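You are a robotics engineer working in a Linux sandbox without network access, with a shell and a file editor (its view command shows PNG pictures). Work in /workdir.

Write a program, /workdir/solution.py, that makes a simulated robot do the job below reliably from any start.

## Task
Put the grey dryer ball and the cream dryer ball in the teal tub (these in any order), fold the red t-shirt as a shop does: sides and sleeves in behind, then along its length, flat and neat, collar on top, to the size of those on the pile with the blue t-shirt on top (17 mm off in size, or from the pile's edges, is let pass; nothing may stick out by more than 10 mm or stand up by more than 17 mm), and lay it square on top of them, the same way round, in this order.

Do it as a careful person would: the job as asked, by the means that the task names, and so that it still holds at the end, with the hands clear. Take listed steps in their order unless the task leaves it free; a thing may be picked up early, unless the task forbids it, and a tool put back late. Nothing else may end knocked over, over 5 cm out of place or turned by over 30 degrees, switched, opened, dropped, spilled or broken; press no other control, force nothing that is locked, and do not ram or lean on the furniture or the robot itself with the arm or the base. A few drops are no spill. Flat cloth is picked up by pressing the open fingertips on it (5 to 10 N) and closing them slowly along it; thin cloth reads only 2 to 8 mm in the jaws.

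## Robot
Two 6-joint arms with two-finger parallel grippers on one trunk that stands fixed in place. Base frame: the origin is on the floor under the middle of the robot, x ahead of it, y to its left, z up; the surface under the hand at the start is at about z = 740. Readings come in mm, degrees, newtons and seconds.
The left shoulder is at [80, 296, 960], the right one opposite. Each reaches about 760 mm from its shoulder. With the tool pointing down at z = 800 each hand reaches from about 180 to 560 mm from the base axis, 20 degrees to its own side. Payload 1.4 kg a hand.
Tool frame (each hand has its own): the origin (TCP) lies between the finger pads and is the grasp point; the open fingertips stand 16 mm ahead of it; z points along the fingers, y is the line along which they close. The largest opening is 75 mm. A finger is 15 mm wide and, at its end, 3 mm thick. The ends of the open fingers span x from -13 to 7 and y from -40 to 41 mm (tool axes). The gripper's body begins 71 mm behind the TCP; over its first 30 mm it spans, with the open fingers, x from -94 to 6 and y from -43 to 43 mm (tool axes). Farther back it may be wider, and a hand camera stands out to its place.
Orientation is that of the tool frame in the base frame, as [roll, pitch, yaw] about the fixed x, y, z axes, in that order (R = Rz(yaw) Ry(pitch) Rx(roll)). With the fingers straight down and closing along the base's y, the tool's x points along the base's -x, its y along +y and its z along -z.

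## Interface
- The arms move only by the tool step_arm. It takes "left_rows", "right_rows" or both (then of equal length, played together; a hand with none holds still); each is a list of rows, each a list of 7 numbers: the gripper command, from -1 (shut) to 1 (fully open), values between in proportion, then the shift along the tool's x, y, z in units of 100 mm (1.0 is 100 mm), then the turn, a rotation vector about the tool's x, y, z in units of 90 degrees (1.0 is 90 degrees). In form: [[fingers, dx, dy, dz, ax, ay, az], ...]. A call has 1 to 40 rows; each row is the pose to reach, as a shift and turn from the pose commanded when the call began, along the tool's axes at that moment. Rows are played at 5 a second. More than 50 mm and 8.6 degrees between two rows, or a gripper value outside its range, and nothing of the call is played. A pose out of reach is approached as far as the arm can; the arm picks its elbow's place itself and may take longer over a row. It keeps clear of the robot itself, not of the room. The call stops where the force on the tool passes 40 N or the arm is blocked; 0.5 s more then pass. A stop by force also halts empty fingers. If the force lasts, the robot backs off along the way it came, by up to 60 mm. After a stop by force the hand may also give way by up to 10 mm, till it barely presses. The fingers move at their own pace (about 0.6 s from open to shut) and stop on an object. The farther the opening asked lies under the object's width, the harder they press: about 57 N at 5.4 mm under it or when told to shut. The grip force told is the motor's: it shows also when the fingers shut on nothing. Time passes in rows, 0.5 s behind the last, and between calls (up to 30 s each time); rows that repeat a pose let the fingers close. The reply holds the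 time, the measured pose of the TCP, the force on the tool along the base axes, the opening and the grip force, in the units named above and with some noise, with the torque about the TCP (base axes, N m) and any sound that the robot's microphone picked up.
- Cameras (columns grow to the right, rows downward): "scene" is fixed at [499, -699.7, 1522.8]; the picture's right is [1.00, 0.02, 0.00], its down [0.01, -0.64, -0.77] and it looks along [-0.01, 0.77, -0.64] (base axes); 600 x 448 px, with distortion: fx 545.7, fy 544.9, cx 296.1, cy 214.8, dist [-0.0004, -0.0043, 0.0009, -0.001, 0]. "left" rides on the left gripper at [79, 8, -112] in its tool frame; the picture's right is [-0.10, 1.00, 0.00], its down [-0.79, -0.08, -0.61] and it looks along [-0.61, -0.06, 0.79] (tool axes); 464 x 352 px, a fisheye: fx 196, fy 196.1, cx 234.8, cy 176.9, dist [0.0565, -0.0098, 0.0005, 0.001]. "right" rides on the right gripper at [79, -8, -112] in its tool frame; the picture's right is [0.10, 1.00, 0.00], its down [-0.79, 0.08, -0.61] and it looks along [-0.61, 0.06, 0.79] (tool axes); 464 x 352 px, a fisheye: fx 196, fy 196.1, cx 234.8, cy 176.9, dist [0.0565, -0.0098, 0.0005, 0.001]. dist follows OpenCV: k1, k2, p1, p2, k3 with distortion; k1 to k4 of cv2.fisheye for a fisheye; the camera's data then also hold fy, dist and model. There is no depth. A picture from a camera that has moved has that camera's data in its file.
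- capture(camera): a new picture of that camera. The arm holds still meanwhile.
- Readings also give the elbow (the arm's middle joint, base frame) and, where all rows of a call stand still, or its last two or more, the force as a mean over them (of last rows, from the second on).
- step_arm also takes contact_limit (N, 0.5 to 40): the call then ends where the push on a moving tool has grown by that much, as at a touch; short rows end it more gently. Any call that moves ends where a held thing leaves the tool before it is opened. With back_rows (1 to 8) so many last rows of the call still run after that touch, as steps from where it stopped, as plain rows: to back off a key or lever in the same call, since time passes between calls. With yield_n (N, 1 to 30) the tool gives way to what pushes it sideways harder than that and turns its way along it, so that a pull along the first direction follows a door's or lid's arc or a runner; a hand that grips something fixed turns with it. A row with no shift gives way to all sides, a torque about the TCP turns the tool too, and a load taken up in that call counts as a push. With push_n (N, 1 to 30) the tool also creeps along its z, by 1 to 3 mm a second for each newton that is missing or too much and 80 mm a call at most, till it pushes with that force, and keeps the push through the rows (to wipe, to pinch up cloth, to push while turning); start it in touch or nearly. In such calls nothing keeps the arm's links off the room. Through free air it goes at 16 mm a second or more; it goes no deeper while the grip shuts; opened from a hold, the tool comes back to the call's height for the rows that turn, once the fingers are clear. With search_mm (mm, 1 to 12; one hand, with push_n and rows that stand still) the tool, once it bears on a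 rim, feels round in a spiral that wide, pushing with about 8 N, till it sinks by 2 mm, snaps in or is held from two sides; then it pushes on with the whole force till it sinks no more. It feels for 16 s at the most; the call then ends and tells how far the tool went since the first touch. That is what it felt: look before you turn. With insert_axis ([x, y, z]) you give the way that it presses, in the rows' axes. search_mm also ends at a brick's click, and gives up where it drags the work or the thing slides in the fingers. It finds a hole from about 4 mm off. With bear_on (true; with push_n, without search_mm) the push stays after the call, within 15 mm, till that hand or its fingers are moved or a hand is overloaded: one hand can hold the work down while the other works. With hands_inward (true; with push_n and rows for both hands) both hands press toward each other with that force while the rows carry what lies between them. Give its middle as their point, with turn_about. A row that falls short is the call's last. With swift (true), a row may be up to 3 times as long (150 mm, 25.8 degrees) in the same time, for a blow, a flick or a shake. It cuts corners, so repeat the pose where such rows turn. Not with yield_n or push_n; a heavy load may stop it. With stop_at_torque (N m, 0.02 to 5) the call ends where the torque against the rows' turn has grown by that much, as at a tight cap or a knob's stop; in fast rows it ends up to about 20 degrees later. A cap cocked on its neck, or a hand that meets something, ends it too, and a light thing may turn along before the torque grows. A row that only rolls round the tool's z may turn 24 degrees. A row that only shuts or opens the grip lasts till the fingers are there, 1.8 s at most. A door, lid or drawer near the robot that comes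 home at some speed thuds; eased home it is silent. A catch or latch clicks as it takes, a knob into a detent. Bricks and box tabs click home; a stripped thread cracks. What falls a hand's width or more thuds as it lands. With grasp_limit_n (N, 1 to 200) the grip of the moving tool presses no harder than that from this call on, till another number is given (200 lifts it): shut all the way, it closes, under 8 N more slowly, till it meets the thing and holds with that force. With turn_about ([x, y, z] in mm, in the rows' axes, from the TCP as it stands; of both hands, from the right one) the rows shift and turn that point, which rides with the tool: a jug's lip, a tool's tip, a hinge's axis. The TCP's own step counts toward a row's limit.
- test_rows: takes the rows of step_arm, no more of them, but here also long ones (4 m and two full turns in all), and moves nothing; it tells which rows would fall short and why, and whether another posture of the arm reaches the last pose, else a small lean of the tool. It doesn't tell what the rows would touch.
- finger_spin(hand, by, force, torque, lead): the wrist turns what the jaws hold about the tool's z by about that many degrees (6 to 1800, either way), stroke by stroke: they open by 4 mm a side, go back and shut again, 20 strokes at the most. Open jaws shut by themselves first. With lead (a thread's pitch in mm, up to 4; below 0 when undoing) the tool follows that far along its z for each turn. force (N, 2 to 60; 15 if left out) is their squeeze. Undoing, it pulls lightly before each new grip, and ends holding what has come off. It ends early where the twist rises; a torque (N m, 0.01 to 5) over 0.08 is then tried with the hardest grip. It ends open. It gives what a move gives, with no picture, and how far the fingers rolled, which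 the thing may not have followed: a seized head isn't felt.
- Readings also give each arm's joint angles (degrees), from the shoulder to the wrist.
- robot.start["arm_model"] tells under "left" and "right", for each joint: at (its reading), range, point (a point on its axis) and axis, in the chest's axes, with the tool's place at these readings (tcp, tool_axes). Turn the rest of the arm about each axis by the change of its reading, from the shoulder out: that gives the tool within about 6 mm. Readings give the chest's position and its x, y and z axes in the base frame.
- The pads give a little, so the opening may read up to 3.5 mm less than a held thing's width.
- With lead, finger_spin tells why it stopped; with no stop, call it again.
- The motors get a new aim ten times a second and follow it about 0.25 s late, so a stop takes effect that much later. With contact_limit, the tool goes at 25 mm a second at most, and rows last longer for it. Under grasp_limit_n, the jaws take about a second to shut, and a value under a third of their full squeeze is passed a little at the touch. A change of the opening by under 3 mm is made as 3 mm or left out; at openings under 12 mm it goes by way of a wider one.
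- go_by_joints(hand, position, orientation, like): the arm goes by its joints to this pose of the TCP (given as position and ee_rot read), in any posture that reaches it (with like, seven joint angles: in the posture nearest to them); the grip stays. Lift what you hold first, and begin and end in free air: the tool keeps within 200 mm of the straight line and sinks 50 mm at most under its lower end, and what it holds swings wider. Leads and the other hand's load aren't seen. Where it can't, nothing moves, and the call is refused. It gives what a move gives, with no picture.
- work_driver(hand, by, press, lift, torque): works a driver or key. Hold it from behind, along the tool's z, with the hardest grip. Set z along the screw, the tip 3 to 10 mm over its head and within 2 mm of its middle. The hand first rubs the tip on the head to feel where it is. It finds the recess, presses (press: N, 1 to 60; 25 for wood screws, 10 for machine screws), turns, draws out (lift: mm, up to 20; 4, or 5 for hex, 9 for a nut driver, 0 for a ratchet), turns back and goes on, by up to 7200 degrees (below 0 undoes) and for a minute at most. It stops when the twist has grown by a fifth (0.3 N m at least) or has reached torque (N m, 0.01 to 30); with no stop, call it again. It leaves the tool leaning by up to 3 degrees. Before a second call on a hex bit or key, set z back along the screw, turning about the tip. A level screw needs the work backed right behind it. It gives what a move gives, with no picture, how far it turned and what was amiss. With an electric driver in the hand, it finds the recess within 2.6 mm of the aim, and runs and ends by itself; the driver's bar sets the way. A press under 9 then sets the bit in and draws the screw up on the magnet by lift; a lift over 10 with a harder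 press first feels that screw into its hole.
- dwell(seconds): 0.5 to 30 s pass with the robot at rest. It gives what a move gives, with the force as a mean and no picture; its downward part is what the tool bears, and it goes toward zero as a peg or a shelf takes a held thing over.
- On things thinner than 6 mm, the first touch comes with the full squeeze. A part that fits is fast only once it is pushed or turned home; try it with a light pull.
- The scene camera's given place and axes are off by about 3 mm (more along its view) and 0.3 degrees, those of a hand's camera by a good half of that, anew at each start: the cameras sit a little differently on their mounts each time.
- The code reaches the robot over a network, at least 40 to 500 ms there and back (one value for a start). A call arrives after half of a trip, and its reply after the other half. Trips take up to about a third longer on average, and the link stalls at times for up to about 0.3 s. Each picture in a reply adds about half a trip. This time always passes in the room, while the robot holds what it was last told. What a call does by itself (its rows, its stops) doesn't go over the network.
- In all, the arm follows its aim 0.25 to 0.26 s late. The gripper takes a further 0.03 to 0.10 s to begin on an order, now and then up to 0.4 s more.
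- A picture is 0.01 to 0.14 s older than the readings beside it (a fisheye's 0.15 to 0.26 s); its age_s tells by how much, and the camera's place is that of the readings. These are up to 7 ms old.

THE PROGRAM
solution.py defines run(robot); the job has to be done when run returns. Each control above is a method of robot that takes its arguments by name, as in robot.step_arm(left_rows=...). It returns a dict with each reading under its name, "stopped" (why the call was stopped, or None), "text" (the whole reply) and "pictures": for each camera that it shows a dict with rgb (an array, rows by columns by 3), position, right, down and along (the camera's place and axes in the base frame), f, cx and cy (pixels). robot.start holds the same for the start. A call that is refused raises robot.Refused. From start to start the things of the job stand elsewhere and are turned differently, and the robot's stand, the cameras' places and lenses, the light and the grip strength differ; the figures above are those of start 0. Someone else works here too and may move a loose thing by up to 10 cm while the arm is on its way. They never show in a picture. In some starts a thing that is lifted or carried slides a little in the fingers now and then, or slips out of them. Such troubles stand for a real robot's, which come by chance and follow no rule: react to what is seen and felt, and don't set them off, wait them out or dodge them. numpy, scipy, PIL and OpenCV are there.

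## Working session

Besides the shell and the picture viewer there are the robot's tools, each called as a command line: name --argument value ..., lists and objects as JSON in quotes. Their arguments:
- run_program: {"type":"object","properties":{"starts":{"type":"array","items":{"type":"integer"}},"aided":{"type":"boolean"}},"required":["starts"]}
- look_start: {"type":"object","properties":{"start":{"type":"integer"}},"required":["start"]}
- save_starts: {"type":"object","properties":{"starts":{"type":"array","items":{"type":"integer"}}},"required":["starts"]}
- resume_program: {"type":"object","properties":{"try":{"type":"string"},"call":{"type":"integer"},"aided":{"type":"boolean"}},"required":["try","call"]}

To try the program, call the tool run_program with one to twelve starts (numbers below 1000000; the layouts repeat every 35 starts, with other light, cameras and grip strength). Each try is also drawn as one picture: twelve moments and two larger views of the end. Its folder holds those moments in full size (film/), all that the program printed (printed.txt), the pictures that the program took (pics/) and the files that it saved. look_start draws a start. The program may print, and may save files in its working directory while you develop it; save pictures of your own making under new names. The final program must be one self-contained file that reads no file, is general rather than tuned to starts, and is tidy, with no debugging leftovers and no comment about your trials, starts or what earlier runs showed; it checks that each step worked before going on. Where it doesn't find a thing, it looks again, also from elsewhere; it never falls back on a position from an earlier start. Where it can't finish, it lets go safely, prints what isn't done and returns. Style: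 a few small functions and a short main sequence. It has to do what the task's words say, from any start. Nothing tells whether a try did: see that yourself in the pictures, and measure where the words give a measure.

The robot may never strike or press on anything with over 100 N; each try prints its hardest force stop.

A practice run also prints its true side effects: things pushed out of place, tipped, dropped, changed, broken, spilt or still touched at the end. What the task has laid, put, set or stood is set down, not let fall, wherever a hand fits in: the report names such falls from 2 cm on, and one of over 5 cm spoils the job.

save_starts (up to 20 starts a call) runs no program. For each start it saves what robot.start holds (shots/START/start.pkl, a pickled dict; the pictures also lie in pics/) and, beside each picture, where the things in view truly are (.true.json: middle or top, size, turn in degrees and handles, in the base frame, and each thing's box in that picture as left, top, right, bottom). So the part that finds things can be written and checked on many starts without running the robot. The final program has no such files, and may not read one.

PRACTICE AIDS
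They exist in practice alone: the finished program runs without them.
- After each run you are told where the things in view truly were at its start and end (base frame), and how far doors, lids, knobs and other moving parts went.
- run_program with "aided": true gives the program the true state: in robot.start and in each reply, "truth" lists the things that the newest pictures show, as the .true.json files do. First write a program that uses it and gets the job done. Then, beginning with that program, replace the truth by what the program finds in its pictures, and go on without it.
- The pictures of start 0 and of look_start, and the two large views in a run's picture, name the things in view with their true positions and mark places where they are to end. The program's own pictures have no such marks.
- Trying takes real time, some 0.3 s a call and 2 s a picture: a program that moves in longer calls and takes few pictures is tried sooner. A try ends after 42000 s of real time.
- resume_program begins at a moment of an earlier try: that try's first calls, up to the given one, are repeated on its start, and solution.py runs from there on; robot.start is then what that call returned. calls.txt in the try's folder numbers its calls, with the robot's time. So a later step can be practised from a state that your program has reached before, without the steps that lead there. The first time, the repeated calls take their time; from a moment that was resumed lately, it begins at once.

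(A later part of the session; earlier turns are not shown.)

```bash
cd /workdir && ls && ls runs dev && cat dev/lib.py
```

```text
calan.py
calan2.py
calfit.pkl
dev
fr.py
kin.py
log.txt
outline.py
pics
runs
shots
solution.py
start0
tools.py
v
dev:
e1.py
e2.py
e3.py
e4.py
fold.py
lib.py
lib0.py

runs:
003_start32
004_start10
004_start16
004_start28
005_start10
005_start28
import time, pickle
import cv2
import numpy as np
from scipy.ndimage import map_coordinates
from scipy.optimize import least_squares
from scipy.spatial.transform import Rotation

np.set_printoptions(precision=1, suppress=True, linewidth=200)
LOG = open("log.txt", "w")
def log(*a): print(*a, file=LOG, flush=True)

SIDE = {"left": 1, "right": -1}
HAND = {1: "left", -1: "right"}
TABLE = 740.0
UP = np.array([0.0, 0.0, 1.0])
TIP = np.array([-3.0, 0.0, 16.0])
HALF = np.array([[0, 0], [0, 166.5], [263.5, 166.5], [249.5, 205], [338, 262], [348.5, 252.5], [375.4, 209],
                 [399.5, 165.5], [437, 73.6], [443, 63], [451.5, 54], [440.5, 34], [436, 9], [436, 0]])
OUTLINE = np.vstack([HALF, HALF[-2:0:-1] * [1, -1]])


def turn(axis, degrees):
    c, s = np.cos(np.radians(degrees)), np.sin(np.radians(degrees))
    return np.array({"x": [[1, 0, 0], [0, c, -s], [0, s, c]], "y": [[c, 0, s], [0, 1, 0], [-s, 0, c]],
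                     "z": [[c, -s, 0], [s, c, 0], [0, 0, 1]]}[axis])


def rotvec(v):
    return Rotation.from_rotvec(v, degrees=True).as_matrix()


def angles(R):
    return Rotation.from_matrix(R).as_rotvec(degrees=True)


def attitude(yaw=0.0, lean=0.0, toward=None):
    """Fingers down with the camera behind (as seen along yaw), then leant so that they point toward a bearing."""
    toward = yaw if toward is None else toward
    return turn("z", toward) @ turn("y", -lean) @ turn("z", yaw - toward) @ np.diag([-1.0, 1.0, -1.0])


def bearing(hand, p):
    return np.degrees(np.arctan2(p[1] - 300 * SIDE[hand], p[0] - 60))


def chain(hand, q):
    """Fingertip pose, and a point on and the direction of each joint's axis."""
    base = np.array([60.0, 300 * SIDE[hand], 960.0])
    R1 = turn("z", q[0])
    R2 = R1 @ turn("y", q[1])
    R3 = R2 @ turn("y", q[2] - 90)
    R4 = R3 @ turn("y", q[3])
    R = R4 @ turn("z", q[4]) @ turn("y", 90) @ turn("z", q[5])
    shoulder = base + R1 @ [20, 0, 0]
    elbow = shoulder + R2 @ [0, 0, 264]
    fore = elbow + R3 @ [245, 0, 60]
    wrist = fore + R4 @ [74, 0, 0]
    tip = wrist + R @ ([44, 0, 166.3] + TIP)
    return tip, R, np.array([base, shoulder, elbow, fore, wrist, wrist]), np.array([UP, R1[:, 1], R1[:, 1], R1[:, 1], R4[:, 2], R[:, 2]])


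def solve(hand, tip, R):
    d = np.asarray(tip, float) - R @ ([44, 0, 166.3] + TIP) - [60, 300 * SIDE[hand], 960]
    pan = np.degrees(np.arctan2(d[1], d[0]))
    M = turn("z", -pan) @ R
    dip = np.arctan2(-M[2, 2], M[0, 2])
    a, b = np.hypot(d[0], d[1]) - 20 - 74 * np.cos(dip), d[2] + 74 * np.sin(dip)
    bend = np.arccos(np.clip((a * a + b * b - 264 ** 2 - 252.24 ** 2) / (2 * 264 * 252.24), -1, 1))
    lift = np.degrees(np.arctan2(a, b) - np.arctan2(252.24 * np.sin(bend), 264 + 252.24 * np.cos(bend)))
    elbow = np.degrees(bend) + 13.76
    back = np.array([-np.sin(dip), 0, -np.cos(dip)])
    return np.array([pan, lift, elbow, np.degrees(dip) - lift - elbow + 90, np.degrees(np.arcsin(M[1, 2])),
                     np.degrees(np.arctan2(-M[:, 1] @ back, M[:, 0] @ back))])


def within(q, spare=0):
    return bool(q[2] > 40 + spare and q[2] < 172 - spare and abs(q[3]) < 85 - spare and abs(q[4]) < 85 - spare and abs(q[5]) < 115 - spare)


def sag(q):
    return np.array([0, 0, 0, 0.8 * np.cos(np.radians(q[1] + q[2] + q[3] - 90)), 0, 0])


class Arm:
    def __init__(self, name, reply):
        self.name = name
        self.fix = np.zeros(15)
        self.read(reply)
        self.sync()
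        self.opening = 75.0

    def read(self, reply):
        R = Rotation.from_euler("xyz", reply[self.name + "_ee_rot"], degrees=True).as_matrix()
        self.reading = np.array(reply[self.name + "_position"]) + R @ TIP, R
        self.q = solve(self.name, *self.reading)
        self.width = reply[self.name + "_width"]
        self.force = np.array(reply[self.name + "_wrist_force"])

    def sync(self):
        self.order = self.reading
        self.aim = self.pose()

    def pose(self, q=None, fix=None):
        q, fix = self.q if q is None else q, self.fix if fix is None else fix
        tip, R = chain(self.name, q + fix[:6] + sag(q))[:2]
        return tip + fix[6:9], R

    def motors(self, tip, R):
        q = solve(self.name, tip - self.fix[6:9], R) - self.fix[:6]
        return q - sag(q)

    def camera(self, picture, fix=None):
        """A hand camera's picture with the calibrated place of the camera."""
        fix = self.fix if fix is None else fix
        tip, R = self.pose(picture["q"], fix)
        tip0, R0 = chain(self.name, picture["q"])[:2]
        M = R @ rotvec(fix[12:15]) @ R0.T
        return dict(picture, position=tip + R @ (R0.T @ (picture["position"] - tip0) + fix[9:12]), axes=picture["axes"] @ M.T)


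def glide(start, tip=None, R=None, opening=None, step=40.0, rows=1):
    p0, R0, g0 = start[:3]
    p, R, g = p0 if tip is None else np.asarray(tip, float), R0 if R is None else R, g0 if opening is None else opening
    v = angles(R0.T @ R)
    n = int(max(rows, np.ceil(np.linalg.norm(p - p0) / step), np.ceil(np.linalg.norm(v) / 7.5), np.ceil((np.linalg.norm(p - p0) + 0.28 * np.linalg.norm(v)) / 47)))
    return [(p0 + (p - p0) * t, R0 @ rotvec(v * t), g0 + (g - g0) * t) for t in np.arange(1, n + 1) / n]


STIFF = np.array([80, 80, 80, 10, 10, 10.0])
class Rig:
    def __init__(self, robot):
        self.robot = robot
        self.arm = {h: Arm(h, robot.start) for h in SIDE}
        self.t0 = time.time(); self.calls = []; self.reply = robot.start

    def at(self, h):
        return (*self.arm[h].aim, self.arm[h].opening)

    def order(self, h, step):
        a = self.arm[h]
        q = a.motors(step[0], step[1])
        if len(step) > 3 and step[3]:
            tip, _, points, axes = chain(h, q)
            q = q + np.degrees(np.cross(axes, tip - points) @ -UP * step[3] / 1000 / STIFF)
        if not within(q): log("  OUT OF RANGE", h, q)
        return chain(h, q)[:2]

    def rows(self, h, path):
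        p0, R0 = self.arm[h].order
        orders = [self.order(h, s) for s in path]
        return orders, [[float(np.clip(s[2] / 37.5 - 1, -1, 1)), *map(float, R0.T @ (p - R @ TIP - p0 + R0 @ TIP) / 100), *map(float, angles(R0.T @ R) / 90)]
                        for (p, R), s in zip(orders, path)]

    def test(self, paths):
        n = max(map(len, paths.values()))
        return self.robot.test_rows(**{h + "_rows": self.rows(h, (list(v) + [v[-1]] * n)[:n][:40])[1] for h, v in paths.items()})["text"]

    def play(self, paths, tag="", **options):
        n = max(map(len, paths.values()))
        paths = {h: list(v) + [v[-1]] * (n - len(v)) for h, v in paths.items()}
        for i in range(0, n, 40):
            made = {h: self.rows(h, v[i:i + 40]) for h, v in paths.items()}
            r = self.reply = self.robot.step_arm(**{h + "_rows": m[1] for h, m in made.items()}, **options)
            for a in self.arm.values():
                a.read(r)
            for h, v in paths.items():
                a, s = self.arm[h], v[i:i + 40][-1]
                a.order, a.aim, a.opening = made[h][0][-1], s[:2], s[2]
                p, R = a.pose()
                log(f"[{r['clock']:.1f}|{time.time()-self.t0:.0f}] {tag} {h[0]} at {p} err {p - s[0]} rot {angles(R @ s[1].T)} F {a.force} w {a.width}")
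                self.calls.append((tag, h, solve(h, *a.order), a.q, a.force, r[h + "_ft_torque"]))
            extra = [l for l in r["text"].split("\n") if not l.startswith(("clock", "left_", "right_", "chest")) and "joints allow" not in l]
            if extra: log("  TEXT", extra, [k for k in r if not k.startswith(("clock", "left_", "right_", "chest"))])
            if r["stopped"] or "short" in r["text"]:
                for h in paths:
                    self.arm[h].sync()
                return False
        return True

    def go(self, h, tip=None, R=None, opening=None, step=40.0, rows=1, tag="go", **options):
        return self.play({h: glide(self.at(h), tip, R, opening, step, rows)}, tag, **options)

    def look(self, name):
        r = self.robot.capture(camera=name)
        self.truth = r.get("truth")
        p = view(r["pictures"][name])
        if name in SIDE:
            p["q"] = self.arm[name].q
            return p
        return p


def view(p):
    return dict(p, position=np.array(p["position"], float), axes=np.array([p["right"], p["down"], p["along"]], float))


def project(p, points):
    x, y, z = np.moveaxis((np.asarray(points, float) - p["position"]) @ p["axes"].T, -1, 0)
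    k = p["dist"]
    if p["model"] == "fisheye":
        r = np.hypot(x, y) + 1e-9
        t = np.arctan2(r, z)
        s = t * (1 + t * t * (k[0] + t * t * (k[1] + t * t * (k[2] + t * t * k[3])))) / r
        u, v = x * s, y * s
    else:
        x, y = x / z, y / z
        r2 = x * x + y * y
        s = 1 + r2 * (k[0] + r2 * (k[1] + r2 * k[4]))
        u, v = x * s + 2 * k[2] * x * y + k[3] * (r2 + 2 * x * x), y * s + k[2] * (r2 + 2 * y * y) + 2 * k[3] * x * y
    return np.stack([p["cx"] + p["f"] * u, p["cy"] + p["fy"] * v], -1)


def nudged(p, v, about):
    M = rotvec(v[3:])
    return dict(p, position=about + v[:3] + M @ (p["position"] - about), axes=p["axes"] @ M.T)


def place(frame, uv, z=TABLE + 2.5):
    """Points given along and across a frame (x, y, yaw) on the table."""
    uv = np.asarray(uv, float)
    xy = uv @ turn("z", frame[2])[:2, :2].T + frame[:2]
    return np.concatenate([xy, np.full(xy.shape[:-1] + (1,), z)], -1)


def rim(polygon, step=5):
    points, normals = [], []
    for a, b in zip(polygon, np.roll(polygon, -1, 0)):
        length = np.linalg.norm(b - a)
        n = max(1, int(length / step))
        points += [a + (b - a) * t for t in (np.arange(n) + 0.5) / n]
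        normals += [np.array([a[1] - b[1], b[0] - a[0]]) / length] * n
    return np.array(points), np.array(normals)


RIM, OUT = rim(OUTLINE)


def find_rim(picture, frame, about):
    """Where the flat shirt's outline shows in a picture: which outline points, their pixels and normals."""
    im = cv2.GaussianBlur(picture["rgb"].astype(np.float32), (0, 0), 0.7)
    red, green = (im[..., 0] - im[..., 1]) / (im[..., 0] + im[..., 1] + 10), im[..., 1]
    points, v = place(frame, RIM), np.zeros(6)
    for reach in (30, 30, 16, 8, 4, 3):
        p = nudged(picture, v, about)
        uv = project(p, points)
        n = (project(p, place(frame, RIM + OUT[:, ::-1] * [1, -1])) - uv)[:, ::-1] * [-1, 1]
        n *= (np.sign(((project(p, place(frame, RIM + OUT)) - uv) * n).sum(1)) / np.linalg.norm(n, axis=1))[:, None]
        s = np.arange(-reach - 4, reach + 4.01, 0.5)
        at = np.moveaxis(uv[:, None] + n[:, None] * s[:, None], -1, 0)[::-1]
        r, g = map_coordinates(red, at, order=1), map_coordinates(green, at, order=1)
        edge = (r[:, :-16] > 0.3) & (r[:, 7:-9] > 0.2) & (r[:, 16:] < 0.22) & (g[:, 16:] > 1.8 * g[:, :-16] + 10)
        rise = np.where(edge, g[:, 9:-7] - g[:, 7:-9], 0)
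        seen = rise.max(1) > 4
        if p["model"] == "fisheye":
            seen &= np.hypot(*(uv - [p["cx"], p["cy"]]).T) < 215
        if seen.sum() < 30:
            return None
        pixels, n = (uv + n * s[rise.argmax(1) + 8][:, None])[seen], n[seen]
        v = least_squares(lambda v: np.r_[((project(nudged(picture, v, about), points[seen]) - pixels) * n).sum(1), v[:3] / 20, v[3:] / 8],
                          v, loss="soft_l1", max_nfev=8).x
    return seen, pixels, n


PARK = {h: (np.array([270.0, 450 * s, 960]), attitude(25 * s)) for h, s in SIDE.items()}
SURVEY = [((300, 200, 930), 0, 0), ((450, 190, 830), 0, -60), ((540, 120, 830), 28, 0), ((540, -20, 830), 40, 0), ((400, 20, 830), 15, 70),
          ((270, -120, 830), 10, 60), ((320, 40, 830), 35, 0), ((330, 330, 880), 5, -70)]


def calibrate(rig, frame, pin=None):
    shots = []
    for h, s in SIDE.items():
        for p, lean, roll in SURVEY:
            p = np.array(p, float) * [1, s, 1]
            rig.go(h, p, attitude(bearing(h, p) + roll * s, lean, bearing(h, p)))
            picture = rig.look(h)
            found = find_rim(picture, frame, rig.arm[h].reading[0])
            if found:
                shots.append((h, picture, *found))
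        rig.go(h, *PARK[h])
    prior = np.array([2, 2, 2, 2.5, 2, 2, 8, 8, 8, 1.2, 1.2, 1.2, .2, .2, .2])
    for h in SIDE:
        a = rig.arm[h]
        mine = [s for s in shots if s[0] == h]
        def misfit(v):
            return np.concatenate([((project(a.camera(p, v), place(frame, RIM[seen])) - px) * n).sum(1) * (12 / len(px)) ** .5 for _, p, seen, px, n in mine] + [v / prior])
        f = least_squares(misfit, np.zeros(15), loss="soft_l1", x_scale=prior)
        a.fix = f.x
        a.aim = a.pose(solve(h, *a.order))
        log("cal", h, [len(s[3]) for s in mine], a.fix, "cost", round(f.cost, 1))


def truths(reply):
    return {t["name"]: t for t in reply["truth"]}
```

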